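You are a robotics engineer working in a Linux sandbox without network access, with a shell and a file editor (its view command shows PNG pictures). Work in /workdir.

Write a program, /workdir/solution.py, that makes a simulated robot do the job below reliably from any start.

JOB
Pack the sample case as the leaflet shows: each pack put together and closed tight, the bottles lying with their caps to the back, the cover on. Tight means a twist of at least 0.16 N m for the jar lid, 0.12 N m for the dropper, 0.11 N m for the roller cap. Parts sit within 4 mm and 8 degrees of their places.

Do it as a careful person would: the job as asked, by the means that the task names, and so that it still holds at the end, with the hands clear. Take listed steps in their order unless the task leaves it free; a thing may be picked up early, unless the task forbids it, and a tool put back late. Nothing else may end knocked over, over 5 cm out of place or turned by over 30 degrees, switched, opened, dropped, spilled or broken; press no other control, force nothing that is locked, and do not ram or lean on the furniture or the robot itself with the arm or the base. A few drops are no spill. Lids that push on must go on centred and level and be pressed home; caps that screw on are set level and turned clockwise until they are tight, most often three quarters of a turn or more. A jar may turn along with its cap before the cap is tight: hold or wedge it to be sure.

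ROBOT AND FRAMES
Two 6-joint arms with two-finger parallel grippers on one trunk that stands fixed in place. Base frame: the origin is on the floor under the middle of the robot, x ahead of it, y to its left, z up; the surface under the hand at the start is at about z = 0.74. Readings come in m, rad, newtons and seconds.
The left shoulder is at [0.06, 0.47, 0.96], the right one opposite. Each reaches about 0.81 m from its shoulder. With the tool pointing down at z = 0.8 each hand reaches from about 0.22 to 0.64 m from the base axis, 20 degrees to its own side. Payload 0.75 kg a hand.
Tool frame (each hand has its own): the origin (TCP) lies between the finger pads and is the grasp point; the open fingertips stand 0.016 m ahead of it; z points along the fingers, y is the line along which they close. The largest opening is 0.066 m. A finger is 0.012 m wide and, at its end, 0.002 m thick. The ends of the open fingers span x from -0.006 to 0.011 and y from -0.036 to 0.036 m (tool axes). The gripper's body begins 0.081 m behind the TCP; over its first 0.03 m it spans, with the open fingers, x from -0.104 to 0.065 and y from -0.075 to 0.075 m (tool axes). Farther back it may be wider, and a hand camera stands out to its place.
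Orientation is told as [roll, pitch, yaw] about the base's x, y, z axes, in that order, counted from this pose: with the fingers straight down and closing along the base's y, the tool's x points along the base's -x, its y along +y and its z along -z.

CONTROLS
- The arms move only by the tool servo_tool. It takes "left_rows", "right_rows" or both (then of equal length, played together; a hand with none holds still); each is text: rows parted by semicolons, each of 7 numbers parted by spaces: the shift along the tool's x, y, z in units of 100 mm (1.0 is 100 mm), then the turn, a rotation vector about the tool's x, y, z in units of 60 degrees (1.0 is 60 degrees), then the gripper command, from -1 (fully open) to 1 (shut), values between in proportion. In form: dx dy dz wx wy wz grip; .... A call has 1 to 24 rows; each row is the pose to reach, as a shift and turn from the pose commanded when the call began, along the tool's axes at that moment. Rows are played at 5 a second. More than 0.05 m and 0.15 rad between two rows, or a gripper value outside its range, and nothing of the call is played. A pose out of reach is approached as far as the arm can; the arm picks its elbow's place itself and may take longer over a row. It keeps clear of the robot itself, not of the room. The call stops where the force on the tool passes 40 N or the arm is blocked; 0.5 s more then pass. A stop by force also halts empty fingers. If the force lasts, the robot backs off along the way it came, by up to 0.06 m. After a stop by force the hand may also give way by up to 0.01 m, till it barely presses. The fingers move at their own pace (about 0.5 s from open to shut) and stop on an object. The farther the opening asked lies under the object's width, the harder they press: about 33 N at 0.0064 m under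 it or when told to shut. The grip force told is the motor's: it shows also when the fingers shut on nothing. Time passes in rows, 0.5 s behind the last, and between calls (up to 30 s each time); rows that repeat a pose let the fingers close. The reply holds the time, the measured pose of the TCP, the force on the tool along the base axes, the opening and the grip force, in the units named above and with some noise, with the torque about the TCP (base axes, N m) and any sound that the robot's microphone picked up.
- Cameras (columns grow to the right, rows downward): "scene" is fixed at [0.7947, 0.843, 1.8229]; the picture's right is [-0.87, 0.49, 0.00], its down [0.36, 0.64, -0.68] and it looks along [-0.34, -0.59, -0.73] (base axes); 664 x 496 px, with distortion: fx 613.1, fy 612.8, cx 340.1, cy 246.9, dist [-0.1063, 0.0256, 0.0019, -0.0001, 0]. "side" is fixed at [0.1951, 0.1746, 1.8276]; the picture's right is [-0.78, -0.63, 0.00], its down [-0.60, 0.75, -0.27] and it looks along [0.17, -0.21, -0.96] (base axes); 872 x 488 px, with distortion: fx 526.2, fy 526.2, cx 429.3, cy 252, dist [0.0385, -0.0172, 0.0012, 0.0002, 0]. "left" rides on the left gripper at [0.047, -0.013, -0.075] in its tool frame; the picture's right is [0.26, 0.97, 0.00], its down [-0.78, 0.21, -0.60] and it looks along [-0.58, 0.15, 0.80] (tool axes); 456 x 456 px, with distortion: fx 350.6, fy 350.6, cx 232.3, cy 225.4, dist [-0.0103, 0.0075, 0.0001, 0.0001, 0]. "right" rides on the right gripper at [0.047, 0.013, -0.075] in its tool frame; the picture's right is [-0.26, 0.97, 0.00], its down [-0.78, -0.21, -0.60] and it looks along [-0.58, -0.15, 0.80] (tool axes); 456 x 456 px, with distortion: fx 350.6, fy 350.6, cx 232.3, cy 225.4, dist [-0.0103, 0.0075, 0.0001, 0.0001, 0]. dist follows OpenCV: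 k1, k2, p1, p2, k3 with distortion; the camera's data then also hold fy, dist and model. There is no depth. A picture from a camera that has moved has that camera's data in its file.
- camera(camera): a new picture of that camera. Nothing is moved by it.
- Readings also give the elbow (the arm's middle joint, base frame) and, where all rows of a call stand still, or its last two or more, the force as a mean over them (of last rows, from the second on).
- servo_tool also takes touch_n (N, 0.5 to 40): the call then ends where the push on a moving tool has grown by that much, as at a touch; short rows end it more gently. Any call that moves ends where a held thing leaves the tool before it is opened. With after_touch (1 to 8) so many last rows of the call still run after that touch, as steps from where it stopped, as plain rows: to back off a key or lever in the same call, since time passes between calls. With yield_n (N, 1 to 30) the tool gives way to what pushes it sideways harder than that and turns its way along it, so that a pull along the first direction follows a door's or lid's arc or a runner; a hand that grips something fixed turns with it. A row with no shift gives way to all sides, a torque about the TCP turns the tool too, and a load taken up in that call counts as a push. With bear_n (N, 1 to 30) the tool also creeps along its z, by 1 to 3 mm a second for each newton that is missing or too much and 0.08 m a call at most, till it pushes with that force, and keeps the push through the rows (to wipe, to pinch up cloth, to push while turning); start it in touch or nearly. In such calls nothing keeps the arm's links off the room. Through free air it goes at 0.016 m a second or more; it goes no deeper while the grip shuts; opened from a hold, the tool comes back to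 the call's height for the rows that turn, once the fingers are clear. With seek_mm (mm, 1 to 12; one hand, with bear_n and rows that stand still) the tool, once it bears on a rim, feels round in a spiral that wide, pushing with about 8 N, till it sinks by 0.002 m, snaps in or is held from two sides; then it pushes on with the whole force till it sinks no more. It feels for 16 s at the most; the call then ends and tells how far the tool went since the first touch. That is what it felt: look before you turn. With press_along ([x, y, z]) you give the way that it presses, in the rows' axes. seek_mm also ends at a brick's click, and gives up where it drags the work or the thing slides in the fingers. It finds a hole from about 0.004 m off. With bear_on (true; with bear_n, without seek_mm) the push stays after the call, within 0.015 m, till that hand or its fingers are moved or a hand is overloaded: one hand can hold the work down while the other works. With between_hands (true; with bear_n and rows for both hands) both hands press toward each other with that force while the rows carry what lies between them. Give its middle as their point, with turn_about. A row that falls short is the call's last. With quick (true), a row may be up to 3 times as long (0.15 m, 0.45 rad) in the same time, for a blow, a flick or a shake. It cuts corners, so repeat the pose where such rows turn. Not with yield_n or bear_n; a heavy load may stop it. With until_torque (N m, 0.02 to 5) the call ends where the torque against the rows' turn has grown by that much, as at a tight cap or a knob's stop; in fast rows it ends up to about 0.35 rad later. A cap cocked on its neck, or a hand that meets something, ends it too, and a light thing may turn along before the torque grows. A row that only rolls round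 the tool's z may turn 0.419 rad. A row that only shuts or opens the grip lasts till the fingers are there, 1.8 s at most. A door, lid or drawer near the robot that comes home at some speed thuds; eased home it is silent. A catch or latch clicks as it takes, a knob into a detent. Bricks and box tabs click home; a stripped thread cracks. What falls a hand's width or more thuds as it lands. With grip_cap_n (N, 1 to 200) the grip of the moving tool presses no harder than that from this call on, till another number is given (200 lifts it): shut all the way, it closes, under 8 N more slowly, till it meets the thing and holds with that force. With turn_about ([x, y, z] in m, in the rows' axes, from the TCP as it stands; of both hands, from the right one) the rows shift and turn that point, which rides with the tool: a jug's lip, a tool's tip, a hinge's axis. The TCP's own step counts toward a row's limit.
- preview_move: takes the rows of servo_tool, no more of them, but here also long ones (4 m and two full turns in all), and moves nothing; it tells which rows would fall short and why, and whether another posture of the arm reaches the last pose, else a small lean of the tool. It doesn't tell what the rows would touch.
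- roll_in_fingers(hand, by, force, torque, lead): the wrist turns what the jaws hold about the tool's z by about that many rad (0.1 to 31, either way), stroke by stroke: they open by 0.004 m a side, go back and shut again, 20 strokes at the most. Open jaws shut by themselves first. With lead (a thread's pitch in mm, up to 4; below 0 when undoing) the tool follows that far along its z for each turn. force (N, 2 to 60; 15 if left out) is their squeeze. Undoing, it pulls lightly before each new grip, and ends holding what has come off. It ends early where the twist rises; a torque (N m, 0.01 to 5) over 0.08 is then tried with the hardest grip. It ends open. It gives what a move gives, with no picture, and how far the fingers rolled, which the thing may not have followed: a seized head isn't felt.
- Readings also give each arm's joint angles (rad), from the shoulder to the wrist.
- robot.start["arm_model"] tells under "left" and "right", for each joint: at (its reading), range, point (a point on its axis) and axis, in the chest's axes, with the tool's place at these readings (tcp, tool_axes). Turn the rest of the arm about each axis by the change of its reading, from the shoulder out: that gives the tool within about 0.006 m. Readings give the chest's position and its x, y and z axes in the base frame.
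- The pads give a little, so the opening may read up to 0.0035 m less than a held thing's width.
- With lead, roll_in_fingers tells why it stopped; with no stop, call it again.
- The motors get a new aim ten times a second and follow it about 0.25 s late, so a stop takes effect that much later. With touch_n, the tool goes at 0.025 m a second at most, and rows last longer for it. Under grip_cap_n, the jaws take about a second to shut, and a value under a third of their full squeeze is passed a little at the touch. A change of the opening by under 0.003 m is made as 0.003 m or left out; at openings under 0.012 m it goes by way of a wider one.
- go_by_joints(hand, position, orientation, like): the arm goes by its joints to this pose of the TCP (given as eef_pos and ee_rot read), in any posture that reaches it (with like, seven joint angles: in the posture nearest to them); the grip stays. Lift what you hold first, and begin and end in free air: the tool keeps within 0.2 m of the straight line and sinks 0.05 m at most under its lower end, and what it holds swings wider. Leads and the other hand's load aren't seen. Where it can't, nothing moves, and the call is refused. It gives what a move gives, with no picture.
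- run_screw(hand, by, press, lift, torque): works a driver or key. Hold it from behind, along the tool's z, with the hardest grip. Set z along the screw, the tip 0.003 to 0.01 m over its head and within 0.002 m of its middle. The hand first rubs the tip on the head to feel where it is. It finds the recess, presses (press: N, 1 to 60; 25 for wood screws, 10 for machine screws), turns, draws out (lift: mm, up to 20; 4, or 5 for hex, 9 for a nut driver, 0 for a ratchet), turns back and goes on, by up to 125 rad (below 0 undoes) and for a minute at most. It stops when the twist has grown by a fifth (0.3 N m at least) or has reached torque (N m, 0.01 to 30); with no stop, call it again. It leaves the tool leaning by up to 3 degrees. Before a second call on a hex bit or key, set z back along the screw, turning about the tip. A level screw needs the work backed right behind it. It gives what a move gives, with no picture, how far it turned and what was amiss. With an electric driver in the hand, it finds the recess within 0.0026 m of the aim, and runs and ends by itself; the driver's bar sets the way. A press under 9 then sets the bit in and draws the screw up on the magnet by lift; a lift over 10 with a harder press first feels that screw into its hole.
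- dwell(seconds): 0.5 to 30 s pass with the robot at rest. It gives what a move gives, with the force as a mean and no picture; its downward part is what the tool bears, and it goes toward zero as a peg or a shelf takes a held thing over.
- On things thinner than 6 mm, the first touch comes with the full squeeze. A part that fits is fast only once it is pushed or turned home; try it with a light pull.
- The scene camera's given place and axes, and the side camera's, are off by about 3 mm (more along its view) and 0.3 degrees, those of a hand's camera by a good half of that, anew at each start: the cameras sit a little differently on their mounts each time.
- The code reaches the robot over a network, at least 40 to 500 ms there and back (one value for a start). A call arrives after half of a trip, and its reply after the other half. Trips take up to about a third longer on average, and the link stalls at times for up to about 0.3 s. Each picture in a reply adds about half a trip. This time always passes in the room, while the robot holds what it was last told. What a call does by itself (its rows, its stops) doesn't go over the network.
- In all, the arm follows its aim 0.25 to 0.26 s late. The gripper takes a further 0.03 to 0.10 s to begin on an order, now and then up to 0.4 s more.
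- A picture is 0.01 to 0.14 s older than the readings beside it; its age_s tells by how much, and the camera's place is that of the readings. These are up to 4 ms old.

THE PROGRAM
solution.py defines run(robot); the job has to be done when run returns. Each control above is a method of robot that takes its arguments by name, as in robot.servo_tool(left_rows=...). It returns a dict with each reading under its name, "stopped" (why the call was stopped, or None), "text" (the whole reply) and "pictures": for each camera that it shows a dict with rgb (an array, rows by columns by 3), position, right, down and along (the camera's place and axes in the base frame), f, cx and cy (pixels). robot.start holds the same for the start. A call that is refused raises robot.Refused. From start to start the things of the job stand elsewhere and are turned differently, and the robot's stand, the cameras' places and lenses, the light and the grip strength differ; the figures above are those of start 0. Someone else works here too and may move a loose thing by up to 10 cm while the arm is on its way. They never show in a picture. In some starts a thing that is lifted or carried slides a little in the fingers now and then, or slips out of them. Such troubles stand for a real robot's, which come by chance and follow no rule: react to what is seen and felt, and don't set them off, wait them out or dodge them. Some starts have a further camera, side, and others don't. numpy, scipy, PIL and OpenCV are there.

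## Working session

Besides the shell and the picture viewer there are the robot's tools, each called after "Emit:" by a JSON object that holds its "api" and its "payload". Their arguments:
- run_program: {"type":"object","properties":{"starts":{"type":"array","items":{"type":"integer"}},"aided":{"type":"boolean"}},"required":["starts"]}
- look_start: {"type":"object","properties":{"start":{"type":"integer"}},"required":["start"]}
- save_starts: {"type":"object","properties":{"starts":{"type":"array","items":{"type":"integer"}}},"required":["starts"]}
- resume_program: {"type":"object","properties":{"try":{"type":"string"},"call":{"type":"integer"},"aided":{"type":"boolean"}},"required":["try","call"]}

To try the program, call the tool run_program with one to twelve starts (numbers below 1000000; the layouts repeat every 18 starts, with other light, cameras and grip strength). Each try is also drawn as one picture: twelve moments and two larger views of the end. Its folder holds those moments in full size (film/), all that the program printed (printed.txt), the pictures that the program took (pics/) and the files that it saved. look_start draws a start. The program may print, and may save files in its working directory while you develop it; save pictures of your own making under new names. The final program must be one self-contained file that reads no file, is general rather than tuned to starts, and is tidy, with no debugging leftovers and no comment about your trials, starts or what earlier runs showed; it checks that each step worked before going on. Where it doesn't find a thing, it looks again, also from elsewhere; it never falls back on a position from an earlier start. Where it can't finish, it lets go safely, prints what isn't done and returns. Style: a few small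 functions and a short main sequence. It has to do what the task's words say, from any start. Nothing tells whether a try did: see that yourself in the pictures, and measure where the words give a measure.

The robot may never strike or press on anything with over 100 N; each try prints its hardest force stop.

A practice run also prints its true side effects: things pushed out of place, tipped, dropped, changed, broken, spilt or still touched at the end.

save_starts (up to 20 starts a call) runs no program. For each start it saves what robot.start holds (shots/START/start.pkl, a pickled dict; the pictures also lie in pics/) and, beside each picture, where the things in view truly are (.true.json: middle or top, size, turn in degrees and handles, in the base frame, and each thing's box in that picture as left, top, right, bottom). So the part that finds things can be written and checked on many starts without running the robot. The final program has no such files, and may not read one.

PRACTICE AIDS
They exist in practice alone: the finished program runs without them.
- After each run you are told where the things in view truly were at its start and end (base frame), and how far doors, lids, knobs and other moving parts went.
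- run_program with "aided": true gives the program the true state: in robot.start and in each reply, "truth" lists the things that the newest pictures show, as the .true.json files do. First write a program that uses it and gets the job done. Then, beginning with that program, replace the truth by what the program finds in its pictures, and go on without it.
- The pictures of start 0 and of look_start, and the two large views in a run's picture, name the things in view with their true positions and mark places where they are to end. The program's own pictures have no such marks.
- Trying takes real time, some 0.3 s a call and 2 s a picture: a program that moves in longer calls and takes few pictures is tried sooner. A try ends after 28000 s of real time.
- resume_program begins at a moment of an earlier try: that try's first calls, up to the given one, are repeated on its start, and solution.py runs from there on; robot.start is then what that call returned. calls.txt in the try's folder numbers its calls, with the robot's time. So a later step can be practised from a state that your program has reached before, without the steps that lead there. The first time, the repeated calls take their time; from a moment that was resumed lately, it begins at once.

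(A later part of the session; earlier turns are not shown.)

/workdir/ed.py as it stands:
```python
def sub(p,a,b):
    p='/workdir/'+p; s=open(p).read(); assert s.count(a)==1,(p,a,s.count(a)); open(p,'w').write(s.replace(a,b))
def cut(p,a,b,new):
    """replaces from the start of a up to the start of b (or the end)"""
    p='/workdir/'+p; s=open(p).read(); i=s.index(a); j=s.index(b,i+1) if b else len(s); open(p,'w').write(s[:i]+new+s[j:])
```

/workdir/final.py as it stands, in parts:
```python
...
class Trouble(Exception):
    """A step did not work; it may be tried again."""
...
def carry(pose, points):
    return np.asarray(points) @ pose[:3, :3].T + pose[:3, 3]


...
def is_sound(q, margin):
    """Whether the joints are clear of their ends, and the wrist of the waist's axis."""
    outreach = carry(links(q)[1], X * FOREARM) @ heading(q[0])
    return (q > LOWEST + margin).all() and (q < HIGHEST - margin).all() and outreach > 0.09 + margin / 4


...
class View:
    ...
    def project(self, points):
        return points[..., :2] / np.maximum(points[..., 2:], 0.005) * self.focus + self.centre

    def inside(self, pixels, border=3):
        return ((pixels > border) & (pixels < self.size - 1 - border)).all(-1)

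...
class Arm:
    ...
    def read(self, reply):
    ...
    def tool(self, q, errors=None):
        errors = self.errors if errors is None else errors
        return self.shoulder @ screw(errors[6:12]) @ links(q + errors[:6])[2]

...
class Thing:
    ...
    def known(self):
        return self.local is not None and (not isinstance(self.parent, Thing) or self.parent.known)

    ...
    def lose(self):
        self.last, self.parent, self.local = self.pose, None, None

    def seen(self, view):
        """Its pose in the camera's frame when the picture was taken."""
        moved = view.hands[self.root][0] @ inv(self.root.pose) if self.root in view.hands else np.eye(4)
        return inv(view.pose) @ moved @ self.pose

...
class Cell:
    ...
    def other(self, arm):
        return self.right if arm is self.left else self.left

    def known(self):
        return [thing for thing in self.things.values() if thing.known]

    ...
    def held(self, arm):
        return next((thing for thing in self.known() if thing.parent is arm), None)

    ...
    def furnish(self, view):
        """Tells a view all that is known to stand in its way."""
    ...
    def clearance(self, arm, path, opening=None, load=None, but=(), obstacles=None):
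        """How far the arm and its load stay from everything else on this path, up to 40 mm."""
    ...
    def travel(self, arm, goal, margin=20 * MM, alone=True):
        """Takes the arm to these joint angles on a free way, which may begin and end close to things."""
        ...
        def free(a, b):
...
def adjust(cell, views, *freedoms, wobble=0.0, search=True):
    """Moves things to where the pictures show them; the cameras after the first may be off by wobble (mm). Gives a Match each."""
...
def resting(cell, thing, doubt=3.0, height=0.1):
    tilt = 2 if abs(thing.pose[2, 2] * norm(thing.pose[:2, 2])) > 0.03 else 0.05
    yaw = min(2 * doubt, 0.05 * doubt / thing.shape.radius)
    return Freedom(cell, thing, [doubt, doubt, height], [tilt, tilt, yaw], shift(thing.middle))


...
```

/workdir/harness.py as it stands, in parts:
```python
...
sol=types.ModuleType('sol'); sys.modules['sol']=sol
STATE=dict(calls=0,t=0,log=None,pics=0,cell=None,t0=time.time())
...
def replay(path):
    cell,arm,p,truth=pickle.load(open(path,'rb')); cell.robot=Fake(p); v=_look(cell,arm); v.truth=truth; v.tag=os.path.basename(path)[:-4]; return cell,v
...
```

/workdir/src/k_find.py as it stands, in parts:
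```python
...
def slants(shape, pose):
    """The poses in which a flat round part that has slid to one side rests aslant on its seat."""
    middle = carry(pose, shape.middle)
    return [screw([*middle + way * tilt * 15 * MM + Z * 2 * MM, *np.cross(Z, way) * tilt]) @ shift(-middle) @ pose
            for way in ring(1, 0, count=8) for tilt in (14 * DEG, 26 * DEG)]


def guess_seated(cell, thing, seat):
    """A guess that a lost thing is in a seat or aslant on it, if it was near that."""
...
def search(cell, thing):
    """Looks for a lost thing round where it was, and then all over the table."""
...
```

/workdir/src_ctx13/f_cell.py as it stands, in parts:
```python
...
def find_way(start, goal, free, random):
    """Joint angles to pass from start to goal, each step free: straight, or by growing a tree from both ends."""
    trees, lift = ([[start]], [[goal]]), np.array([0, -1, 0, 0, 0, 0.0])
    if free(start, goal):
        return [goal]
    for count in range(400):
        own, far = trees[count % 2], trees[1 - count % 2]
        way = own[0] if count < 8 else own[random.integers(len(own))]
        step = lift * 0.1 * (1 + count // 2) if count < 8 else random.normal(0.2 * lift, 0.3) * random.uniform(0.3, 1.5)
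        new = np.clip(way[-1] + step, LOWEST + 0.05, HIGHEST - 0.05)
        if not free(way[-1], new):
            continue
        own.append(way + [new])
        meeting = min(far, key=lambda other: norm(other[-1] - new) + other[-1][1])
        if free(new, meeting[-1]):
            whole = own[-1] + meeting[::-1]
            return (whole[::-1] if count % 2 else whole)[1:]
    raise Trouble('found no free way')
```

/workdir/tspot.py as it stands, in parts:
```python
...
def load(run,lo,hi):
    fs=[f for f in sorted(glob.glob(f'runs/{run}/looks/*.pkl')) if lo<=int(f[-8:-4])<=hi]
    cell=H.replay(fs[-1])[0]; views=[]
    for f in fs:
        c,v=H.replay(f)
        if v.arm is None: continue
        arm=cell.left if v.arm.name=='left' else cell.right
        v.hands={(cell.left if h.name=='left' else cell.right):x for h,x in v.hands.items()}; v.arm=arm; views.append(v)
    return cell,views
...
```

```bash
cd /workdir; cat > tslant2.py <<'EOF'
from tspot import *
import re
sol.note=lambda *a: None
def test(run,name,hi,old):
    fs=[int(f[-8:-4]) for f in sorted(glob.glob(f'runs/{run}/looks/*.pkl')) if int(f[-8:-4])<=hi][-2:]
    if not fs: return
    cell,views=load(run,fs[0],hi); t=cell[name]; T=views[-1].truth
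    for seat in [SEATS[name]]+[HANGER]*(name=='dropper'):
        b=cell[seat.base]
        if not b.known or not all(v.inside(v.project(carry(b.seen(v),b.shape.middle))[None])[0] for v in views): continue
        if t.known: t.lose()
        t.last=b.pose
        def las(cell,thing,seat):
            for v in views: cell.furnish(v)
            adjust(cell,views,resting(cell,b.root,4),wobble=1); return views
        sol.look_at_seat=las
        g=guess_seated(cell,t,seat)
        print(run,hi,name,seat.base,'old',old,'new',round(g.evidence,2),g.parent is b,'true tilt',T[name]['tilt'],((np.array(T[name]['centre'])-T[seat.base]['centre'])*1e3).round() if seat.base in T else '')
for f in sorted(glob.glob('runs/0[45]*/log.txt')):
    for m in re.finditer(r'^\[(\d+).*seated\? (lid|liner|cup|insert|roller cap|perfume cap|dropper) ([-\d.]+)$',open(f).read(),re.M):
        try: test(f[5:-8],m.group(2),int(m.group(1)),m.group(3))
        except Exception as e: print(f,'ERR',repr(e)[:80])
EOF
time python3 tslant2.py | cut -c1-130
```

```text
055_start131 935 insert roller bottle old 2.684 new 0.01 True true tilt 149 [  30. -129.  -22.]
055_start131 944 insert roller bottle old 2.182 new 0.01 True true tilt 149 [  30. -129.  -22.]
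055_start131 1054 insert roller bottle old 2.695 new 4.57 True true tilt 180 [ 2.  0. 39.]
055_start131 1211 insert roller bottle old 2.449 new 4.91 True true tilt 180 [ 1.  1. 39.]
055_start131 1362 insert roller bottle old 1.775 new 5.13 True true tilt 180 [-1.  1. 39.]
055_start131 1513 insert roller bottle old 3.189 new 4.9 True true tilt 180 [-1.  1. 39.]
055_start131 1607 insert roller bottle old 4.118 new 5.24 True true tilt 180 [-1. -1. 39.]
055_start131 1638 insert roller bottle old 2.362 new 7.25 True true tilt 180 [-1. -1. 39.]
055_start131 1801 insert roller bottle old 3.932 new 5.11 True true tilt 180 [-1.  0. 39.]
055_start139 372 cup jar old 6.126 new 5.24 True true tilt 8 [ 1.  0. 16.]
055_start139 838 insert roller bottle old 2.618 new 6.19 True true tilt 17 [ 0.  2. 37.]
055_start139 846 insert roller bottle old 1.436 new 6.02 True true tilt 17 [ 0.  2. 37.]
055_start139 992 insert roller bottle old 0.935 new 6.35 True true tilt 17 [ 0.  2. 37.]
055_start139 1171 insert roller bottle old 3.052 new 7.14 True true tilt 17 [ 0.  2. 37.]
056_start200 425 lid jar old 0.274 new 5.73 False true tilt 23 [ 4. -5. 21.]
056_start200 433 lid jar old 1.102 new 6.12 False true tilt 23 [ 4. -5. 21.]
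056_start206 823 insert roller bottle old 2.277 new 0.01 True true tilt 90 [-64. -27. -23.]
real	0m6.830s
user	0m6.577s
sys	0m0.122s
```

```bash
cd /workdir; for r in 201 210; do grep -B5 -A4 "no free way" runs/056_start$r/log.txt | cut -c1-150; echo ======; done; grep -B2 -A14 "hanger is not" runs/056_start202/log.txt | cut -c1-150 | grep -v "adjust ('hanger'" ; grep -n "found hanger\|true? hanger" runs/056_start202/log.txt | cut -c1-150
```

```text
[923 1644s cpu282] meeting 71 1.752 [-1.24, 0.82, -0.08, 1.69, 1.82, 0.84] [0.94, 0.62, -0.58, 0.27, 0.84, 0.42]
[930 1668s cpu283]   held roller bottle [6.04, 3.81, 2.4] 0.354 [0.5, -0.2, -0.6, 0.3, 1.3, 0.1]
[933 1674s cpu283]   adjust ('roller bottle', [0.8, -0.3, 1.1, -0.2, 0.4, 0.3], 0.53) [49, 0, 73]
[937 1679s cpu283]   closed on roller bottle 18.5 [-0.69, 0.37, 0.55]
[941 1683s cpu283]   held roller bottle [6.86, 6.51, 1.13] 0.25 [0.6, 0.6, -0.4, -0.2, 0.2, 0.4]
[941 1683s cpu287] TROUBLE found no free way
[943 1688s cpu287] == put_in_roller_bottle
[943 1688s cpu289] TROUBLE found no free way
[945 1692s cpu289] == put_in_roller_bottle
[952 1711s cpu291]   held roller bottle [7.47, 7.43, 1.24] 0.255 [-1.3, 0.2, 0.6, -0.1, -0.3, -0.1]
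[958 1717s cpu291]     lowered [-1.0, -1.5] [-0.93, -0.3, -3.98] tips 6.372 over 3.977
[965 1726s cpu291]   adjust ('roller bottle', [0.6, -2.3, 0.0, 0.0, 0.0, -0.1], 0.56) [40, 0, 40]
======
[968 1787s cpu260]   adjust ('roller cap', [-0.4, -0.9, 0.9, -0.0, 0.0, 0.0], 0.8) [89]
[968 1787s cpu260]     true? roller cap d=[-0.9, 6.5, -0.1] tilt 0/0
[968 1787s cpu260] == screw_tight_roller_cap
[968 1787s cpu260] stand_ready roller bottle 1.894
[968 1787s cpu263] grasp roller cap right 1.911 [0.27, 0.56, -0.18, -0.11, 1.04, -2.6]
[968 1787s cpu267] TROUBLE found no free way
[972 1799s cpu267] == screw_tight_roller_cap
[972 1799s cpu267] stand_ready roller bottle 1.894
[972 1799s cpu270] grasp roller cap right 1.911 [0.27, 0.56, -0.18, -0.11, 1.04, -2.6]
[977 1816s cpu270]   adjust ('roller bottle', [0.3, -0.7, 0.0, 0.0, 0.0, 0.1], 0.66) [22, 0, 70]
======
[722 1544s cpu241] == put_in_insert
[726 1556s cpu242] TROUBLE the hanger is not where it was
66:[134 303s cpu62] found hanger [14.48, 14.47, 14.38, 12.68] 15.475
67:[134 303s cpu62]     true? hanger d=[0.3, -7.2, 0.5] tilt 0/0
931:[761 1613s cpu248] found hanger [8.07, 8.44, 8.46, -0.74] 9.64
932:[761 1613s cpu248]     true? hanger d=[0.2, -7.0, 0.4] tilt 0/0
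```

```bash
cd /workdir; sed -n '/^\[722/,/^\[726/p' runs/056_start202/log.txt | cut -c1-150 | head; python3 - <<'EOF'
import harness as H,glob
from sol import *
import sol
H.STATE['quiet']=1
for run,n in (('056_start201',941),('056_start210',968)):
    cell,v=H.replay(f'runs/{run}/looks/{n:04d}.pkl')
    for arm in cell.arms:
        q=arm.goal
        print(run,arm.name,q.round(2),arm.q.round(2),arm.tool(q)[:3,3].round(3),arm.tool(q)[:3,2].round(2),'sound',is_sound(q,-.04),'clear',round(1e3*cell.clearance(arm,[q]),1),'other',round(1e3*cell.clearance(arm,[q],obstacles=[]),1),'held',getattr(cell.held(arm),'name',None))
        print('   ',[(t.name,round(1e3*c,1)) for t in cell.known() if t.root is not arm and (c:=cell.clearance(arm,[q],obstacles=[(t.shape,carry(t.pose,t.shape.middle),inv(t.pose))],but=[cell.other(arm)]))<.03],round(1e3*cell.clearance(arm,[q],obstacles=[(STAND,STAND.middle,np.eye(4))],but=[cell.other(arm)]),1))
    for arm in cell.arms:
        sol.Arm.swing=lambda s,q: setattr(s,'goal',q)
        g=arm.goal
        for k in range(3):
            arm.goal=g
            try: cell.travel(arm,arm.home,alone=False); print(arm.name,'ok',end=' ')
            except Trouble as e: print(arm.name,e,end=' ')
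        arm.goal=g
    print()
EOF
```

```text
[722 1544s cpu241]   adjust ('case', [-1.2, -1.6, -0.0, -0.0, -0.0, 0.1], 0.7) [396, 29, 0, 0, 125, 560, 17, 0, 0, 58]
[722 1544s cpu241]   adjust ('case', [0.2, 0.0, -0.0, -0.0, -0.1, 0.0], 0.81) [399, 0, 0, 0, 126]
[722 1544s cpu241]   adjust ('case', [0.8, -0.3, -0.1, -0.1, 0.1, -0.2], 0.71) [558, 2, 0, 0, 57]
[722 1544s cpu241]   adjust ('dropper bottle', [-1.0, -0.2, 0.0, 0.0, -0.3, -0.2], 0.39) [91, 64, 66, 32]
[722 1544s cpu241]   adjust ('dropper bottle', [-4.5, 1.7, 0.1, -0.0, 0.0, 0.5], 0.22) [96, 52, 73, 37]
[722 1544s cpu241]   adjust ('dropper bottle', [-2.4, -1.1, 0.1, -0.0, 0.3, 0.5], 0.23) [63, 55, 60, 42]
[722 1544s cpu241]   adjust ('dropper bottle', [-0.5, 2.3, 0.2, -0.0, -0.7, -1.8], 0.24) [104, 64, 103, 41]
[722 1544s cpu241]   adjust ('dropper bottle', [-1.5, 2.4, -0.0, -0.1, 0.2, -1.4], 0.19) [108, 30, 88, 22]
[722 1544s cpu241] seated? dropper bottle 4.563 2.11
[722 1544s cpu241]     true? dropper bottle d=[1.9, -6.7, -0.0] tilt 90/90 yaw 1/-90
056_start201 left [-1.33  0.86 -0.13  1.63  1.89  0.84] [-1.33  0.86 -0.13  1.63  1.89  0.84] [0.35  0.091 0.953] [0.89 0.41 0.2 ] sound True clear 29.6 other 37.6 held None
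    [('roller bottle', np.float64(29.6))] 32.6
056_start201 right [ 0.95  0.76 -0.73  0.26  0.83  0.41] [ 0.95  0.77 -0.74  0.26  0.84  0.42] [0.424 0.117 0.982] [ 0.25  0.64 -0.72] sound True clear 31.5 other 31.5 held roller bottle
    [] 40.0
left found no free way left found no free way left ok right ok right ok right ok 
056_start210 left [-0.22 -0.44  0.46  0.    1.55 -0.22] [-0.22 -0.45  0.47  0.    1.55 -0.22] [0.282 0.426 1.052] [-0.01 -0.03 -1.  ] sound True clear 40.0 other 40.0 held None
    [] 40.0
056_start210 right [-0.2   0.7   0.27  1.64  1.08  0.6 ] [-0.19  0.7   0.27  1.63  1.08  0.6 ] [ 0.558 -0.382  0.832] [ 0.48  0.81 -0.35] sound True clear 14.0 other 40.0 held None
    [('roller bottle', np.float64(17.4)), ('insert', np.float64(16.5)), ('roller cap', np.float64(14.0))] 40.0
left ok left ok left ok right ok right found no free way right found no free way 
```

```bash
cd /workdir; cat > tway.py <<'EOF'
import harness as H,glob,time
from sol import *
import sol
H.STATE['quiet']=1
sol.Arm.swing=lambda s,q: setattr(s,'goal',q)
def variant(N,lo,hi,recent):
  def find_way(start, goal, free, random):
    trees, lift = ([[start]], [[goal]]), np.array([0, -1, 0, 0, 0, 0.0])
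    if free(start, goal):
        return [goal]
    for count in range(N):
        own, far = trees[count % 2], trees[1 - count % 2]
        way = own[0] if count < 8 else own[random.integers(len(own))] if not recent else max((own[k] for k in random.integers(len(own),size=2)),key=lambda w:norm(w[-1]-w[0]))
        step = lift * 0.1 * (1 + count // 2) if count < 8 else random.normal(0.2 * lift, 0.3) * random.uniform(lo, hi)
        new = np.clip(way[-1] + step, LOWEST + 0.05, HIGHEST - 0.05)
        if not free(way[-1], new):
            continue
        own.append(way + [new])
        meeting = min(far, key=lambda other: norm(other[-1] - new) + other[-1][1])
        if free(new, meeting[-1]):
            whole = own[-1] + meeting[::-1]
            C.append(count); return (whole[::-1] if count % 2 else whole)[1:]
    C.append(-1); raise Trouble('found no free way')
  return find_way
for run,n,side in (('056_start201',941,'left'),('056_start210',968,'right')):
    cell,v=H.replay(f'runs/{run}/looks/{n:04d}.pkl'); arm=getattr(cell,side); g=arm.goal
    for args in ((400,.3,1.5,0),(1500,.3,1.5,0),(1500,.05,1.2,0),(1500,.05,1.2,1)):
        sol.find_way=variant(*args); C=[]; t=time.time()
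        for k in range(8):
            arm.goal=g
            try: cell.travel(arm,arm.home,alone=False)
            except Trouble as e: pass
        print(run,args,C,round((time.time()-t)/8,1),flush=True)
EOF
python3 tway.py
```

```text
056_start201 (400, 0.3, 1.5, 0) [-1, -1, 58, 126, 94, 332, 118, 40] 1.5
056_start201 (1500, 0.3, 1.5, 0) [182, 28, 53, 191, 49, 342, 151, 134] 1.2
056_start201 (1500, 0.05, 1.2, 0) [121, 36, 86, 120, 245, 161, 61, 210] 1.0
056_start201 (1500, 0.05, 1.2, 1) [62, 42, 22, 82, 45, 148, 135, 60] 0.7
056_start210 (400, 0.3, 1.5, 0) [305, -1, -1, 82, 30, 226, 20, 108] 1.8
056_start210 (1500, 0.3, 1.5, 0) [544, 72, 161, 278, 170, 290, 238, 30] 2.0
056_start210 (1500, 0.05, 1.2, 0) [64, 22, 40, 62, 23, 15, 56, 8] 0.6
056_start210 (1500, 0.05, 1.2, 1) [94, 280, 28, 64, 203, 24, 84, 22] 1.1
```

```bash
cd /workdir; python3 - <<'EOF'
from ed import *
sub('src/f_cell.py',"range(400):\n        own, far","range(1200):\n        own, far")
sub('src/f_cell.py',"random.uniform(0.3, 1.5)","random.uniform(0.05, 1.2)")
EOF
python3 dry.py 2 3 > dry_a.txt 2>&1 & cd /workdir; python3 dry.py 12 13 > dry_b.txt 2>&1; wait; cat dry_a.txt dry_b.txt | sed 's/reloc.*low/low/' | cut -c1-200; python3 build.py; cat exp.py; cp loader.py solution.py; rm -rf runs/04[1-7]_*
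```

```text
2 0 OK calls 649 cpu 45 low [] meet 5 []
3 0 OK calls 550 cpu 30 low ['insert right 0.77'] meet 5 []
12 0 OK calls 641 cpu 33 low [] meet 5 []
13 0 OK calls 528 cpu 31 low [] meet 5 []
used once: ['__getitem__']
2296 lines; over 130: 0 longest 130
def go(robot):
    run(robot); note('END left:',[(a.__name__,n) for a,n in steps_left(H.STATE['cell'])])
```

Emit:
{"api": "run_program", "payload": {"starts": [211,212,213,214,215,216,217,218,219,220,221], "aided": true}}

```text
start 211: the program ran to its end; ended at 2099 s after 1309 calls; force stops 0; side effects: none; picture: runs/058_start211/film.png
truly, at the start (base frame, m): cream jar middle [0.31, 0.398, 0.766], turned 26.0 degrees; inner cup middle [0.359, -0.017, 0.764], turned -32.0 degrees; jar liner middle [0.306, 0.282, 0.754], turned -94.0 degrees; dropper bottle middle [0.3, -0.399, 0.788], turned 130.0 degrees; roller bottle middle [0.509, -0.397, 0.781], turned 139.0 degrees; perfume bottle middle [0.538, -0.311, 0.791], turned -30.0 degrees; powder compact middle [0.446, -0.227, 0.759], turned 35.0 degrees; case cover middle [0.561, 0.28, 0.787], turned 3.0 degrees; jar lid middle [0.329, 0.073, 0.758], turned -33.0 degrees; dropper middle [0.537, -0.23, 0.809], turned -90.0 degrees; roller insert middle [0.323, -0.451, 0.757], turned -57.0 degrees; roller cap middle [0.334, -0.224, 0.76], turned 91.0 degrees; perfume cap middle [0.479, -0.335, 0.763], turned 51.0 degrees; kitting board middle [0.452, -0.03, 0.745], turned -90.0 degrees; sample case middle [0.497, -0.03, 0.763], turned -90.0 degrees; dropper hanger middle [0.537, -0.23, 0.782], turned -90.0 degrees
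truly, at the end (base frame, m): cream jar middle [0.528, 0.049, 0.778], turned -99.0 degrees; inner cup middle [0.528, 0.049, 0.781], turned 47.0 degrees; jar liner middle [0.527, 0.049, 0.793], turned 146.0 degrees; dropper bottle middle [0.481, -0.018, 0.779], turned -89.0 degrees; roller bottle middle [0.487, -0.065, 0.777], turned -89.0 degrees; perfume bottle middle [0.494, -0.119, 0.776], turned -89.0 degrees; powder compact middle [0.455, 0.048, 0.776], turned -179.0 degrees; case cover middle [0.494, -0.035, 0.793], turned -89.0 degrees; jar lid middle [0.528, 0.049, 0.793], turned 29.0 degrees; dropper middle [0.5, -0.018, 0.779], turned 91.0 degrees; roller insert middle [0.521, -0.064, 0.777], turned -89.0 degrees; roller cap middle [0.521, -0.064, 0.777], turned -89.0 degrees; perfume cap middle [0.527, -0.118, 0.776], turned 91.0 degrees; dropper hanger middle [0.537, -0.23, 0.782], turned -90.0 degrees
Setback: the roller cap is not where it was.

start 212: the program ran to its end; ended at 2650 s after 1577 calls; force stops 0; side effects: none; picture: runs/058_start212/film.png
truly, at the start (base frame, m): cream jar middle [0.363, 0.418, 0.764], turned 67.0 degrees; inner cup middle [0.357, 0.222, 0.764], turned 26.0 degrees; jar liner middle [0.417, -0.065, 0.754], turned -31.0 degrees; dropper bottle middle [0.582, -0.423, 0.788], turned -11.0 degrees; roller bottle middle [0.463, -0.35, 0.781], turned 12.0 degrees; perfume bottle middle [0.553, -0.325, 0.791], turned 44.0 degrees; powder compact middle [0.416, 0.018, 0.759], turned -70.0 degrees; case cover middle [0.557, 0.26, 0.787], turned -90.0 degrees; jar lid middle [0.407, 0.11, 0.758], turned -90.0 degrees; dropper middle [0.587, -0.23, 0.809], turned -90.0 degrees; roller insert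 middle [0.52, -0.467, 0.757], turned -67.0 degrees; roller cap middle [0.389, -0.14, 0.76], turned -7.0 degrees; perfume cap middle [0.4, -0.499, 0.752], turned -1.0 degrees; dropper hanger middle [0.587, -0.23, 0.782], turned -90.0 degrees; kitting board middle [0.502, -0.03, 0.745], turned -90.0 degrees; sample case middle [0.547, -0.03, 0.763], turned -90.0 degrees
truly, at the end (base frame, m): inner cup middle [0.577, 0.051, 0.781], turned -93.0 degrees; jar liner middle [0.577, 0.052, 0.793], turned 19.0 degrees; dropper bottle middle [0.529, -0.016, 0.779], turned -89.0 degrees; roller bottle middle [0.536, -0.063, 0.777], turned -90.0 degrees; perfume bottle middle [0.543, -0.116, 0.776], turned 90.0 degrees; powder compact middle [0.505, 0.051, 0.776], turned 0.0 degrees; case cover middle [0.545, -0.034, 0.793], turned -89.0 degrees; jar lid middle [0.577, 0.051, 0.793], turned 146.0 degrees; dropper middle [0.548, -0.016, 0.779], turned 91.0 degrees; roller insert middle [0.569, -0.063, 0.777], turned 91.0 degrees; roller cap middle [0.57, -0.063, 0.777], turned -89.0 degrees; perfume cap middle [0.576, -0.116, 0.776], turned -90.0 degrees
Setback: the perfume cap is not where it was.
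Setback: the insert did not go into its seat.
Setback: the roller bottle is not where it was.

start 213: the program ran to its end; ended at 2837 s after 1347 calls; force stops 0; side effects: none; picture: runs/058_start213/film.png
truly, at the start (base frame, m): cream jar middle [0.348, 0.349, 0.766], turned -173.0 degrees; inner cup middle [0.387, 0.272, 0.764], turned 177.0 degrees; jar liner middle [0.309, 0.167, 0.754], turned 63.0 degrees; dropper bottle middle [0.476, -0.225, 0.788], turned -3.0 degrees; roller bottle middle [0.43, -0.218, 0.781], turned -65.0 degrees; perfume bottle middle [0.299, -0.29, 0.791], turned -91.0 degrees; powder compact middle [0.577, -0.36, 0.759], turned -96.0 degrees; case cover middle [0.507, 0.26, 0.787], turned -90.0 degrees; jar lid middle [0.352, 0.058, 0.758], turned 79.0 degrees; dropper middle [0.537, -0.23, 0.809], turned -90.0 degrees; roller insert middle [0.485, -0.5, 0.748], turned 37.0 degrees; roller cap middle [0.471, -0.276, 0.76], turned -86.0 degrees; perfume cap middle [0.316, -0.38, 0.763], turned -53.0 degrees; kitting board middle [0.452, -0.03, 0.745], turned -90.0 degrees; sample case middle [0.497, -0.03, 0.763], turned -90.0 degrees; dropper hanger middle [0.537, -0.23, 0.782], turned -90.0 degrees
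truly, at the end (base frame, m): cream jar middle [0.529, 0.05, 0.778], turned 90.0 degrees; inner cup middle [0.529, 0.05, 0.781], turned 134.0 degrees; jar liner middle [0.529, 0.049, 0.793], turned -28.0 degrees; dropper bottle middle [0.48, -0.018, 0.779], turned -89.0 degrees; roller bottle middle [0.489, -0.063, 0.777], turned 121.0 degrees; perfume bottle middle [0.494, -0.118, 0.776], turned 91.0 degrees; powder compact middle [0.457, 0.048, 0.776], turned -89.0 degrees; case cover middle [0.495, -0.035, 0.793], turned -89.0 degrees; jar lid middle [0.529, 0.05, 0.793], turned 74.0 degrees; dropper middle [0.5, -0.018, 0.779], turned 91.0 degrees; roller cap middle [0.523, -0.062, 0.777], turned 91.0 degrees; perfume cap middle [0.526, -0.117, 0.776], turned -89.0 degrees; dropper hanger middle [0.537, -0.23, 0.782], turned -90.0 degrees
Setback: the dropper did not go into its seat.
Setback: the insert is not where it was.
Setback: found no way to set the roller cap down.

start 214: the program ran to its end; ended at 2128 s after 1227 calls; force stops 0; side effects: none; picture: runs/058_start214/film.png
truly, at the start (base frame, m): cream jar middle [0.362, 0.406, 0.766], turned -111.0 degrees; inner cup middle [0.309, 0.302, 0.764], turned -155.0 degrees; jar liner middle [0.362, 0.192, 0.754], turned -90.0 degrees; dropper bottle middle [0.475, -0.445, 0.788], turned -9.0 degrees; roller bottle middle [0.377, -0.394, 0.781], turned -18.0 degrees; perfume bottle middle [0.461, -0.357, 0.791], turned -139.0 degrees; powder compact middle [0.321, -0.129, 0.759], turned -180.0 degrees; case cover middle [0.528, 0.352, 0.787], turned 110.0 degrees; jar lid middle [0.354, 0.071, 0.758], turned -111.0 degrees; dropper middle [0.537, -0.23, 0.809],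 turned -90.0 degrees; roller insert middle [0.345, -0.307, 0.757], turned 145.0 degrees; roller cap middle [0.542, -0.409, 0.76], turned 28.0 degrees; perfume cap middle [0.571, -0.348, 0.763], turned 107.0 degrees; kitting board middle [0.452, -0.03, 0.745], turned -90.0 degrees; sample case middle [0.497, -0.03, 0.763], turned -90.0 degrees; dropper hanger middle [0.537, -0.23, 0.782], turned -90.0 degrees
truly, at the end (base frame, m): cream jar middle [0.527, 0.049, 0.778], turned 159.0 degrees; inner cup middle [0.527, 0.05, 0.781], turned 48.0 degrees; dropper bottle middle [0.479, -0.019, 0.779], turned -89.0 degrees; roller bottle middle [0.487, -0.064, 0.777], turned -89.0 degrees; perfume bottle middle [0.494, -0.118, 0.776], turned -89.0 degrees; powder compact middle [0.454, 0.049, 0.776], turned -179.0 degrees; case cover middle [0.494, -0.036, 0.793], turned 91.0 degrees; jar lid middle [0.527, 0.049, 0.793], turned -80.0 degrees; dropper middle [0.499, -0.019, 0.779], turned -89.0 degrees; roller insert middle [0.52, -0.063, 0.777], turned -89.0 degrees; roller cap middle [0.521, -0.063, 0.777], turned 91.0 degrees; perfume cap middle [0.527, -0.117, 0.776], turned -89.0 degrees; dropper hanger middle [0.537, -0.23, 0.782], turned -90.0 degrees

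start 215: the program ran to its end; ended at 3184 s after 1597 calls; force stops 0; side effects: none; picture: runs/058_start215/film.png
truly, at the start (base frame, m): cream jar middle [0.383, 0.446, 0.766], turned 160.0 degrees; inner cup middle [0.424, 0.318, 0.764], turned -45.0 degrees; jar liner middle [0.417, -0.068, 0.754], turned -4.0 degrees; dropper bottle middle [0.4, -0.002, 0.788], turned -38.0 degrees; roller bottle middle [0.597, -0.282, 0.781], turned -104.0 degrees; perfume bottle middle [0.432, -0.265, 0.791], turned 100.0 degrees; powder compact middle [0.404, 0.066, 0.759], turned -16.0 degrees; case cover middle [0.557, 0.31, 0.787], turned -90.0 degrees; jar lid middle [0.37, 0.182, 0.758], turned 126.0 degrees; dropper middle [0.587, -0.18, 0.809], turned -90.0 degrees; roller insert middle [0.397, -0.209, 0.757], turned 116.0 degrees; roller cap middle [0.516, -0.207, 0.76], turned -39.0 degrees; perfume cap middle [0.36, -0.074, 0.763], turned -52.0 degrees; kitting board middle [0.502, 0.02, 0.745], turned -90.0 degrees; sample case middle [0.547, 0.02, 0.763], turned -90.0 degrees; dropper hanger middle [0.587, -0.18, 0.782], turned -90.0 degrees
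truly, at the end (base frame, m): cream jar middle [0.578, 0.105, 0.778], turned -6.0 degrees; inner cup middle [0.578, 0.106, 0.781], turned -68.0 degrees; jar liner middle [0.578, 0.105, 0.793], turned -169.0 degrees; dropper bottle middle [0.53, 0.038, 0.779], turned 91.0 degrees; roller bottle middle [0.537, -0.008, 0.777], turned -89.0 degrees; perfume bottle middle [0.545, -0.061, 0.776], turned 91.0 degrees; powder compact middle [0.506, 0.105, 0.776], turned 0.0 degrees; case cover middle [0.545, 0.021, 0.793], turned -89.0 degrees; jar lid middle [0.578, 0.105, 0.793], turned -2.0 degrees; dropper middle [0.549, 0.039, 0.779], turned -89.0 degrees; roller insert middle [0.571, -0.008, 0.777], turned 90.0 degrees; roller cap middle [0.571, -0.008, 0.777], turned -89.0 degrees; perfume cap middle [0.577, -0.061, 0.776], turned -89.0 degrees
Setback: the insert did not snap in.
Setback: the roller bottle is not where it was.
Setback: found no way to set the insert down.

start 216: the program ran to its end; ended at 2476 s after 1379 calls; force stops 0; side effects: none; picture: runs/058_start216/film.png
truly, at the start (base frame, m): cream jar middle [0.368, 0.353, 0.766], turned -46.0 degrees; inner cup middle [0.39, 0.081, 0.764], turned 134.0 degrees; jar liner middle [0.412, 0.242, 0.754], turned -90.0 degrees; dropper bottle middle [0.37, -0.296, 0.788], turned -54.0 degrees; roller bottle middle [0.395, -0.395, 0.781], turned 110.0 degrees; perfume bottle middle [0.583, -0.396, 0.791], turned -65.0 degrees; powder compact middle [0.402, -0.164, 0.759], turned 66.0 degrees; case cover middle [0.557, 0.31, 0.787], turned -90.0 degrees; jar lid middle [0.407, 0.16, 0.758], turned -90.0 degrees; dropper middle [0.587, -0.18, 0.809], turned -90.0 degrees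; roller insert middle [0.484, -0.187, 0.757], turned -180.0 degrees; roller cap middle [0.463, -0.253, 0.76], turned 151.0 degrees; perfume cap middle [0.582, -0.296, 0.763], turned 172.0 degrees; kitting board middle [0.502, 0.02, 0.745], turned -90.0 degrees; sample case middle [0.547, 0.02, 0.763], turned -90.0 degrees; dropper hanger middle [0.587, -0.18, 0.782], turned -90.0 degrees
truly, at the end (base frame, m): cream jar middle [0.579, 0.102, 0.778], turned 66.0 degrees; inner cup middle [0.579, 0.102, 0.781], turned 145.0 degrees; jar liner middle [0.579, 0.102, 0.793], turned -114.0 degrees; dropper bottle middle [0.531, 0.034, 0.778], turned 89.0 degrees; roller bottle middle [0.538, -0.011, 0.777], turned 91.0 degrees; perfume bottle middle [0.545, -0.066, 0.776], turned -89.0 degrees; powder compact middle [0.507, 0.101, 0.776], turned -88.0 degrees; case cover middle [0.546, 0.016, 0.793], turned -89.0 degrees; jar lid middle [0.579, 0.102, 0.793], turned -52.0 degrees; dropper middle [0.551, 0.034, 0.778], turned 89.0 degrees; roller insert middle [0.571, -0.011, 0.777], turned -90.0 degrees; roller cap middle [0.572, -0.011, 0.777], turned 1.0 degrees; perfume cap middle [0.577, -0.066, 0.776], turned 91.0 degrees
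Setback: the cover slipped out of the left hand.

start 217: the program ran to its end; ended at 2315 s after 1296 calls; force stops 0; side effects: none; picture: runs/058_start217/film.png
truly, at the start (base frame, m): cream jar middle [0.358, 0.328, 0.766], turned -90.0 degrees; inner cup middle [0.433, 0.33, 0.764], turned -121.0 degrees; jar liner middle [0.393, 0.237, 0.754], turned 29.0 degrees; dropper bottle middle [0.355, -0.383, 0.788], turned 110.0 degrees; roller bottle middle [0.377, -0.212, 0.781], turned 15.0 degrees; perfume bottle middle [0.521, -0.471, 0.752], turned 23.0 degrees; powder compact middle [0.413, 0.006, 0.759], turned 146.0 degrees; case cover middle [0.557, 0.31, 0.787], turned -90.0 degrees; jar lid middle [0.407, 0.16, 0.758], turned -90.0 degrees; dropper middle [0.587, -0.18, 0.809], turned -90.0 degrees; roller insert middle [0.531, -0.216, 0.757], turned 80.0 degrees; roller cap middle [0.402, -0.099, 0.76], turned 71.0 degrees; perfume cap middle [0.356, -0.32, 0.763], turned 159.0 degrees; kitting board middle [0.502, 0.02, 0.745], turned -90.0 degrees; sample case middle [0.547, 0.02, 0.763], turned -90.0 degrees; dropper hanger middle [0.587, -0.18, 0.782], turned -90.0 degrees
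truly, at the end (base frame, m): cream jar middle [0.58, 0.102, 0.778], turned -114.0 degrees; inner cup middle [0.58, 0.102, 0.781], turned -124.0 degrees; jar liner middle [0.581, 0.102, 0.793], turned -25.0 degrees; dropper bottle middle [0.531, 0.036, 0.779], turned 90.0 degrees; roller bottle middle [0.538, -0.01, 0.777], turned 90.0 degrees; perfume bottle middle [0.545, -0.065, 0.776], turned 90.0 degrees; powder compact middle [0.508, 0.101, 0.776], turned -180.0 degrees; case cover middle [0.547, 0.018, 0.793], turned -89.0 degrees; jar lid middle [0.58, 0.102, 0.793], turned -52.0 degrees; dropper middle [0.551, 0.036, 0.779], turned 90.0 degrees; roller insert middle [0.571, -0.01, 0.777], turned -90.0 degrees; roller cap middle [0.572, -0.01, 0.777], turned 90.0 degrees; perfume cap middle [0.578, -0.065, 0.776], turned -90.0 degrees

start 218: the program ran to its end; ended at 2352 s after 1450 calls; force stops 0; side effects: none; picture: runs/058_start218/film.png
truly, at the start (base frame, m): cream jar middle [0.343, 0.441, 0.766], turned 61.0 degrees; inner cup middle [0.306, 0.34, 0.764], turned 89.0 degrees; jar liner middle [0.314, 0.247, 0.754], turned -156.0 degrees; dropper bottle middle [0.31, 0.111, 0.788], turned -94.0 degrees; roller bottle middle [0.547, -0.301, 0.781], turned 158.0 degrees; perfume bottle middle [0.313, -0.29, 0.791], turned 10.0 degrees; powder compact middle [0.354, -0.376, 0.759], turned -154.0 degrees; case cover middle [0.507, 0.31, 0.787], turned -90.0 degrees; jar lid middle [0.345, 0.034, 0.758], turned 89.0 degrees; dropper middle [0.537, -0.18, 0.809], turned -90.0 degrees; roller insert middle [0.563, -0.349, 0.757], turned 24.0 degrees; roller cap middle [0.56, -0.262, 0.76], turned 128.0 degrees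; perfume cap middle [0.442, -0.31, 0.763], turned 61.0 degrees; kitting board middle [0.452, 0.02, 0.745], turned -90.0 degrees; sample case middle [0.497, 0.02, 0.763], turned -90.0 degrees; dropper hanger middle [0.537, -0.18, 0.782], turned -90.0 degrees
truly, at the end (base frame, m): cream jar middle [0.531, 0.1, 0.778], turned -92.0 degrees; inner cup middle [0.53, 0.1, 0.781], turned 19.0 degrees; jar liner middle [0.53, 0.101, 0.793], turned -58.0 degrees; dropper bottle middle [0.481, 0.033, 0.779], turned 90.0 degrees; roller bottle middle [0.488, -0.013, 0.777], turned 90.0 degrees; perfume bottle middle [0.495, -0.067, 0.776], turned 90.0 degrees; powder compact middle [0.458, 0.1, 0.776], turned 90.0 degrees; case cover middle [0.496, 0.016, 0.793], turned 90.0 degrees; jar lid middle [0.531, 0.1, 0.793], turned 40.0 degrees; dropper middle [0.501, 0.033, 0.779], turned 90.0 degrees; roller insert middle [0.522, -0.013, 0.777], turned -90.0 degrees; roller cap middle [0.522, -0.013, 0.777], turned -90.0 degrees; perfume cap middle [0.527, -0.067, 0.776], turned 90.0 degrees; dropper hanger middle [0.537, -0.18, 0.782], turned -90.0 degrees
Setback: the insert did not go into its seat.

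start 219: the program ran to its end; ended at 2734 s after 1552 calls; force stops 0; side effects: none; picture: runs/058_start219/film.png
truly, at the start (base frame, m): cream jar middle [0.373, 0.456, 0.766], turned 72.0 degrees; inner cup middle [0.316, 0.32, 0.764], turned -117.0 degrees; jar liner middle [0.362, 0.242, 0.754], turned -90.0 degrees; dropper bottle middle [0.396, -0.22, 0.788], turned -113.0 degrees; roller bottle middle [0.549, -0.358, 0.781], turned 69.0 degrees; perfume bottle middle [0.329, -0.065, 0.791], turned 6.0 degrees; powder compact middle [0.379, -0.341, 0.759], turned 10.0 degrees; case cover middle [0.56, 0.394, 0.787], turned 74.0 degrees; jar lid middle [0.342, 0.109, 0.758], turned -85.0 degrees; dropper middle [0.537, -0.18, 0.809], turned -90.0 degrees; roller insert middle [0.358, 0.013, 0.757], turned -37.0 degrees; roller cap middle [0.335, -0.21, 0.76], turned -115.0 degrees; perfume cap middle [0.452, -0.385, 0.763], turned -23.0 degrees; kitting board middle [0.452, 0.02, 0.745], turned -90.0 degrees; sample case middle [0.497, 0.02, 0.763], turned -90.0 degrees; dropper hanger middle [0.537, -0.18, 0.782], turned -90.0 degrees
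truly, at the end (base frame, m): cream jar middle [0.528, 0.102, 0.778], turned 170.0 degrees; inner cup middle [0.528, 0.102, 0.781], turned 16.0 degrees; jar liner middle [0.528, 0.102, 0.793], turned 116.0 degrees; dropper bottle middle [0.479, 0.035, 0.779], turned 89.0 degrees; roller bottle middle [0.485, -0.013, 0.777], turned 91.0 degrees; perfume bottle middle [0.492, -0.066, 0.776], turned -90.0 degrees; powder compact middle [0.455, 0.101, 0.776], turned -180.0 degrees; case cover middle [0.494, 0.018, 0.793], turned 91.0 degrees; jar lid middle [0.528, 0.102, 0.793], turned 89.0 degrees; dropper middle [0.499, 0.035, 0.779], turned 89.0 degrees; roller insert middle [0.519, -0.013, 0.777], turned -89.0 degrees; roller cap middle [0.52, -0.013, 0.777], turned 91.0 degrees; perfume cap middle [0.525, -0.066, 0.776], turned 90.0 degrees; dropper hanger middle [0.537, -0.18, 0.782], turned -90.0 degrees
Setback: the insert did not go into its seat.
Setback: the insert did not go into its seat.

start 220: the program ran to its end; ended at 2876 s after 1369 calls; force stops 0; side effects: none; picture: runs/058_start220/film.png
truly, at the start (base frame, m): cream jar middle [0.388, 0.393, 0.766], turned 148.0 degrees; inner cup middle [0.362, 0.12, 0.764], turned 73.0 degrees; jar liner middle [0.441, 0.465, 0.752], turned 93.0 degrees; dropper bottle middle [0.35, -0.093, 0.788], turned -27.0 degrees; roller bottle middle [0.509, -0.187, 0.781], turned 54.0 degrees; perfume bottle middle [0.369, -0.264, 0.791], turned 145.0 degrees; powder compact middle [0.49, -0.327, 0.759], turned 110.0 degrees; case cover middle [0.557, 0.31, 0.787], turned -90.0 degrees; jar lid middle [0.409, 0.009, 0.758], turned 23.0 degrees; dropper middle [0.587, -0.18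, 0.809], turned -90.0 degrees; roller insert middle [0.548, -0.39, 0.757], turned -165.0 degrees; roller cap middle [0.362, -0.348, 0.76], turned 45.0 degrees; perfume cap middle [0.45, -0.225, 0.763], turned -45.0 degrees; dropper hanger middle [0.587, -0.18, 0.782], turned -90.0 degrees; kitting board middle [0.502, 0.02, 0.745], turned -90.0 degrees; sample case middle [0.547, 0.02, 0.763], turned -90.0 degrees
truly, at the end (base frame, m): cream jar middle [0.579, 0.103, 0.778], turned 124.0 degrees; inner cup middle [0.579, 0.103, 0.781], turned 50.0 degrees; jar liner middle [0.579, 0.103, 0.793], turned -9.0 degrees; dropper bottle middle [0.531, 0.036, 0.778], turned -128.0 degrees; roller bottle middle [0.537, -0.01, 0.777], turned -90.0 degrees; perfume bottle middle [0.543, -0.064, 0.776], turned 91.0 degrees; powder compact middle [0.508, 0.102, 0.776], turned -90.0 degrees; case cover middle [0.545, 0.019, 0.793], turned -90.0 degrees; jar lid middle [0.579, 0.103, 0.793], turned 62.0 degrees; dropper middle [0.55, 0.036, 0.778], turned 88.0 degrees; roller insert middle [0.57, -0.01, 0.777], turned 90.0 degrees; roller cap middle [0.571, -0.01, 0.777], turned -90.0 degrees; perfume cap middle [0.576, -0.064, 0.776], turned 91.0 degrees

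start 221: the program ran to its end; ended at 2572 s after 1346 calls; force stops 0; side effects: none; picture: runs/058_start221/film.png
truly, at the start (base frame, m): cream jar middle [0.368, 0.344, 0.766], turned -170.0 degrees; inner cup middle [0.428, 0.255, 0.764], turned -171.0 degrees; jar liner middle [0.367, 0.133, 0.754], turned 52.0 degrees; dropper bottle middle [0.386, -0.468, 0.788], turned -90.0 degrees; roller bottle middle [0.644, -0.332, 0.781], turned -39.0 degrees; perfume bottle middle [0.577, -0.344, 0.791], turned 136.0 degrees; powder compact middle [0.367, -0.3, 0.759], turned 37.0 degrees; case cover middle [0.557, 0.26, 0.787], turned -90.0 degrees; jar lid middle [0.413, 0.042, 0.758], turned 53.0 degrees; dropper middle [0.587, -0.23, 0.809], turned -90.0 degrees; roller insert middle [0.412, -0.147, 0.757], turned -70.0 degrees; roller cap middle [0.593, -0.427, 0.76], turned 80.0 degrees; perfume cap middle [0.378, -0.22, 0.763], turned -114.0 degrees; dropper hanger middle [0.587, -0.23, 0.782], turned -90.0 degrees; kitting board middle [0.502, -0.03, 0.745], turned -90.0 degrees; sample case middle [0.547, -0.03, 0.763], turned -90.0 degrees
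truly, at the end (base frame, m): cream jar middle [0.578, 0.051, 0.778], turned 98.0 degrees; inner cup middle [0.578, 0.052, 0.781], turned -167.0 degrees; jar liner middle [0.578, 0.052, 0.793], turned -11.0 degrees; dropper bottle middle [0.53, -0.014, 0.779], turned -89.0 degrees; roller bottle middle [0.537, -0.061, 0.777], turned -89.0 degrees; perfume bottle middle [0.544, -0.116, 0.776], turned 91.0 degrees; powder compact middle [0.506, 0.051, 0.776], turned -89.0 degrees; case cover middle [0.546, -0.034, 0.793], turned -89.0 degrees; jar lid middle [0.578, 0.051, 0.793], turned -26.0 degrees; dropper middle [0.549, -0.013, 0.779], turned -89.0 degrees; roller cap middle [0.571, -0.061, 0.777], turned 90.0 degrees; perfume cap middle [0.577, -0.116, 0.776], turned -89.0 degrees
```

```bash
cd /workdir
cat > mates.py <<'EOF'
"""dev: python3 mates.py GLOB thing base -> landings per run"""
import glob,re,sys
name,base=sys.argv[2:4]
for f in sorted(glob.glob(f'runs/{sys.argv[1]}/log.txt')):
    step=None;out=[];on=False
    for l in open(f):
        m=re.search(r'== (\w+)',l)
        if m: step=m.group(1); on=False
        if step=='put_in_'+name.replace(' ','_'):
            m=re.search(rf'^\[(\d+).*true\? {name} d=\[(.*?)\] tilt (\S+).*{base} d=\[(.*?)\]',l)
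            if m:
                a,b=eval(m.group(2)),eval(m.group(4)); out.append('@%s err(%.1f %.1f %.1f) t%s'%(m.group(1),*[x-y for x,y in zip(a,b)],m.group(3))); on=True
            m=re.search(r'lowered \[.*?\] \[(.*?)\].*over (\S+)',l)
            if m and on: out.append('%.1f'%float(m.group(2)))
            if 'TROUBLE' in l: out.append('T'); on=False
            if f'seated? {name}' in l: out.append('S'+l.split()[-2])
    print(f[5:17],' '.join(out)[:400])
EOF
python3 mates.py '05[68]*' insert "roller bottle"; python3 mates.py '058*' lid jar; python3 mates.py '058*' dropper "dropper bottle"
```

```text
056_start200 
056_start201 @764 err(-0.4 0.3 0.6) t1/3 2.8
056_start202 T @818 err(0.3 0.1 1.2) t0/2 5.1 9.7 4.6
056_start203 @796 err(1.2 -1.4 1.4) t0/2 5.8 5.8 6.2 9.8 5.9 5.7 5.8 10.1 6.0 10.1 5.8
056_start204 @794 err(-0.7 -0.8 0.3) t0/2 3.5
056_start205 @876 err(-0.1 -0.4 0.5) t0/2 3.6
056_start206 T Sinsert @955 err(-0.3 1.3 -1.5) t1/2 3.1
056_start207 @762 err(1.9 0.5 1.0) t1/3 4.8 9.2 9.1 9.2 4.9 9.2 4.9
056_start208 @828 err(0.1 2.1 -1.4) t1/3 1.9
056_start209 @740 err(-0.4 -0.6 -1.2) t0/3 1.6
056_start210 @892 err(-0.1 -0.5 -0.4) t0/3 3.0
058_start211 @802 err(0.6 -0.5 -0.6) t6/2 3.9
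058_start212 @820 err(-1.6 2.0 1.6) t5/2 10.1 10.2 6.3 6.7 6.1 6.1 6.1 6.2 6.5 6.2 5.9 5.9 6.1 6.0 6.1 6.2 5.9 6.1 6.2 6.4 6.1 6.0 6.0 6.2 6.1 6.1 6.0 6.4 6.0 T T @1090 err(0.3 -1.8 1.4) t1/3 4.4
058_start213 T @853 err(-0.1 0.0 0.9) t0/2 2.6
058_start214 @743 err(2.3 -1.9 1.6) t1/4 10.7 10.3 3.7
058_start215 @858 err(0.0 -1.3 1.2) t0/1 9.5 9.4 5.3 5.2 5.8 5.2 5.2 5.2 5.8 9.5 9.2 9.4 5.6 5.3 5.8 9.4 5.5 T @1121 err(1.1 -1.0 1.3) t0/2 6.3 9.9 6.4
058_start216 @819 err(-1.1 0.2 0.1) t1/2 2.6
058_start217 @777 err(0.3 1.1 1.8) t0/3 5.2 10.2 5.2
058_start218 @769 err(0.0 -3.0 2.5) t1/2 11.0 10.8 5.4 5.6 5.9 10.8 10.6 10.6 10.6 10.7 10.7 10.8 10.9 T @835 err(0.2 -3.0 1.9) t0/2 10.6 10.7 5.0 5.0 5.4 5.0 4.7 4.9 5.3 5.0 5.5 5.2
058_start219 @745 err(-0.3 -0.3 1.3) t2/3 7.6 6.9 8.1 7.3 7.4 7.4 8.0 9.5 8.0 7.0 9.2 7.0 8.1 9.3 7.7 9.4 9.0 9.5 7.7 9.1 8.9 7.3 8.3 7.3 9.6 T @880 err(-0.2 -2.1 0.8) t0/3 7.8 7.7 8.3 7.7 8.4 7.4 8.1 9.3 8.1 7.6 8.8 9.7 9.5 9.7 10.1 10.9 8.2 8.2 9.2 7.8 8.5 9.5 9.4 9.5 7.7 T @1048 err(0.4 -0.1 0.9) t0/3 2.8
058_start220 @804 err(-0.6 0.0 1.1) t0/3 5.5 6.1 5.0 5.2 6.0 5.3 5.4 6.0 5.2 5.2 6.1 5.2 5.4 5.5 5.2 5.6 5.9 5.5 5.3
058_start221 @832 err(-0.2 -1.6 0.8) t1/3 3.2
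058_start211 @438 err(1.3 0.9 1.6) t1/1 9.9 6.0 7.8 2.3
058_start212 @451 err(0.1 -1.3 1.6) t1/1 2.0
058_start213 @416 err(0.4 -1.2 1.4) t2/2 1.9
058_start214 @415 err(1.5 0.0 1.1) t0/1 2.2
058_start215 @475 err(-0.9 -0.2 1.5) t0/0 9.4 1.9
058_start216 @432 err(0.3 0.8 1.3) t1/1 2.5
058_start217 @423 err(-0.2 -1.1 1.4) t0/1 2.6
058_start218 @420 err(1.4 1.0 1.6) t0/2 1.4
058_start219 @413 err(0.6 -0.4 1.7) t1/2 2.8
058_start220 @429 err(1.0 -0.4 1.7) t1/1 5.7 2.7
058_start221 @437 err(0.5 -0.8 1.3) t1/2 2.1
058_start211 @605 err(-0.4 0.4 2.9) t0/1 5.1
058_start212 T @653 err(0.1 0.2 2.5) t0/1 5.3
058_start213 @575 err(0.4 -0.4 2.6) t1/1 14.1 13.9 14.1 14.0 22.8 14.5 14.1 14.0 22.0 14.2 13.9 T @655 err(0.1 -0.3 2.6) t1/1 5.7
058_start214 @573 err(0.0 0.5 3.4) t0/1 6.5
058_start215 @644 err(-0.5 -0.7 2.2) t0/0 14.3 13.8 5.3
058_start216 @598 err(-0.7 0.4 2.8) t1/1 5.0
058_start217 @579 err(0.9 0.2 1.9) t0/0 4.4
058_start218 @576 err(1.4 -0.1 -5.0) t0/1 6.3
058_start219 @571 err(-0.4 -0.4 2.4) t3/3 6.0
058_start220 @593 err(-0.3 -0.3 1.6) t0/0 13.8 14.2 14.3 5.6
058_start221 @605 err(0.0 -0.5 1.9) t0/1 13.1 4.0
```

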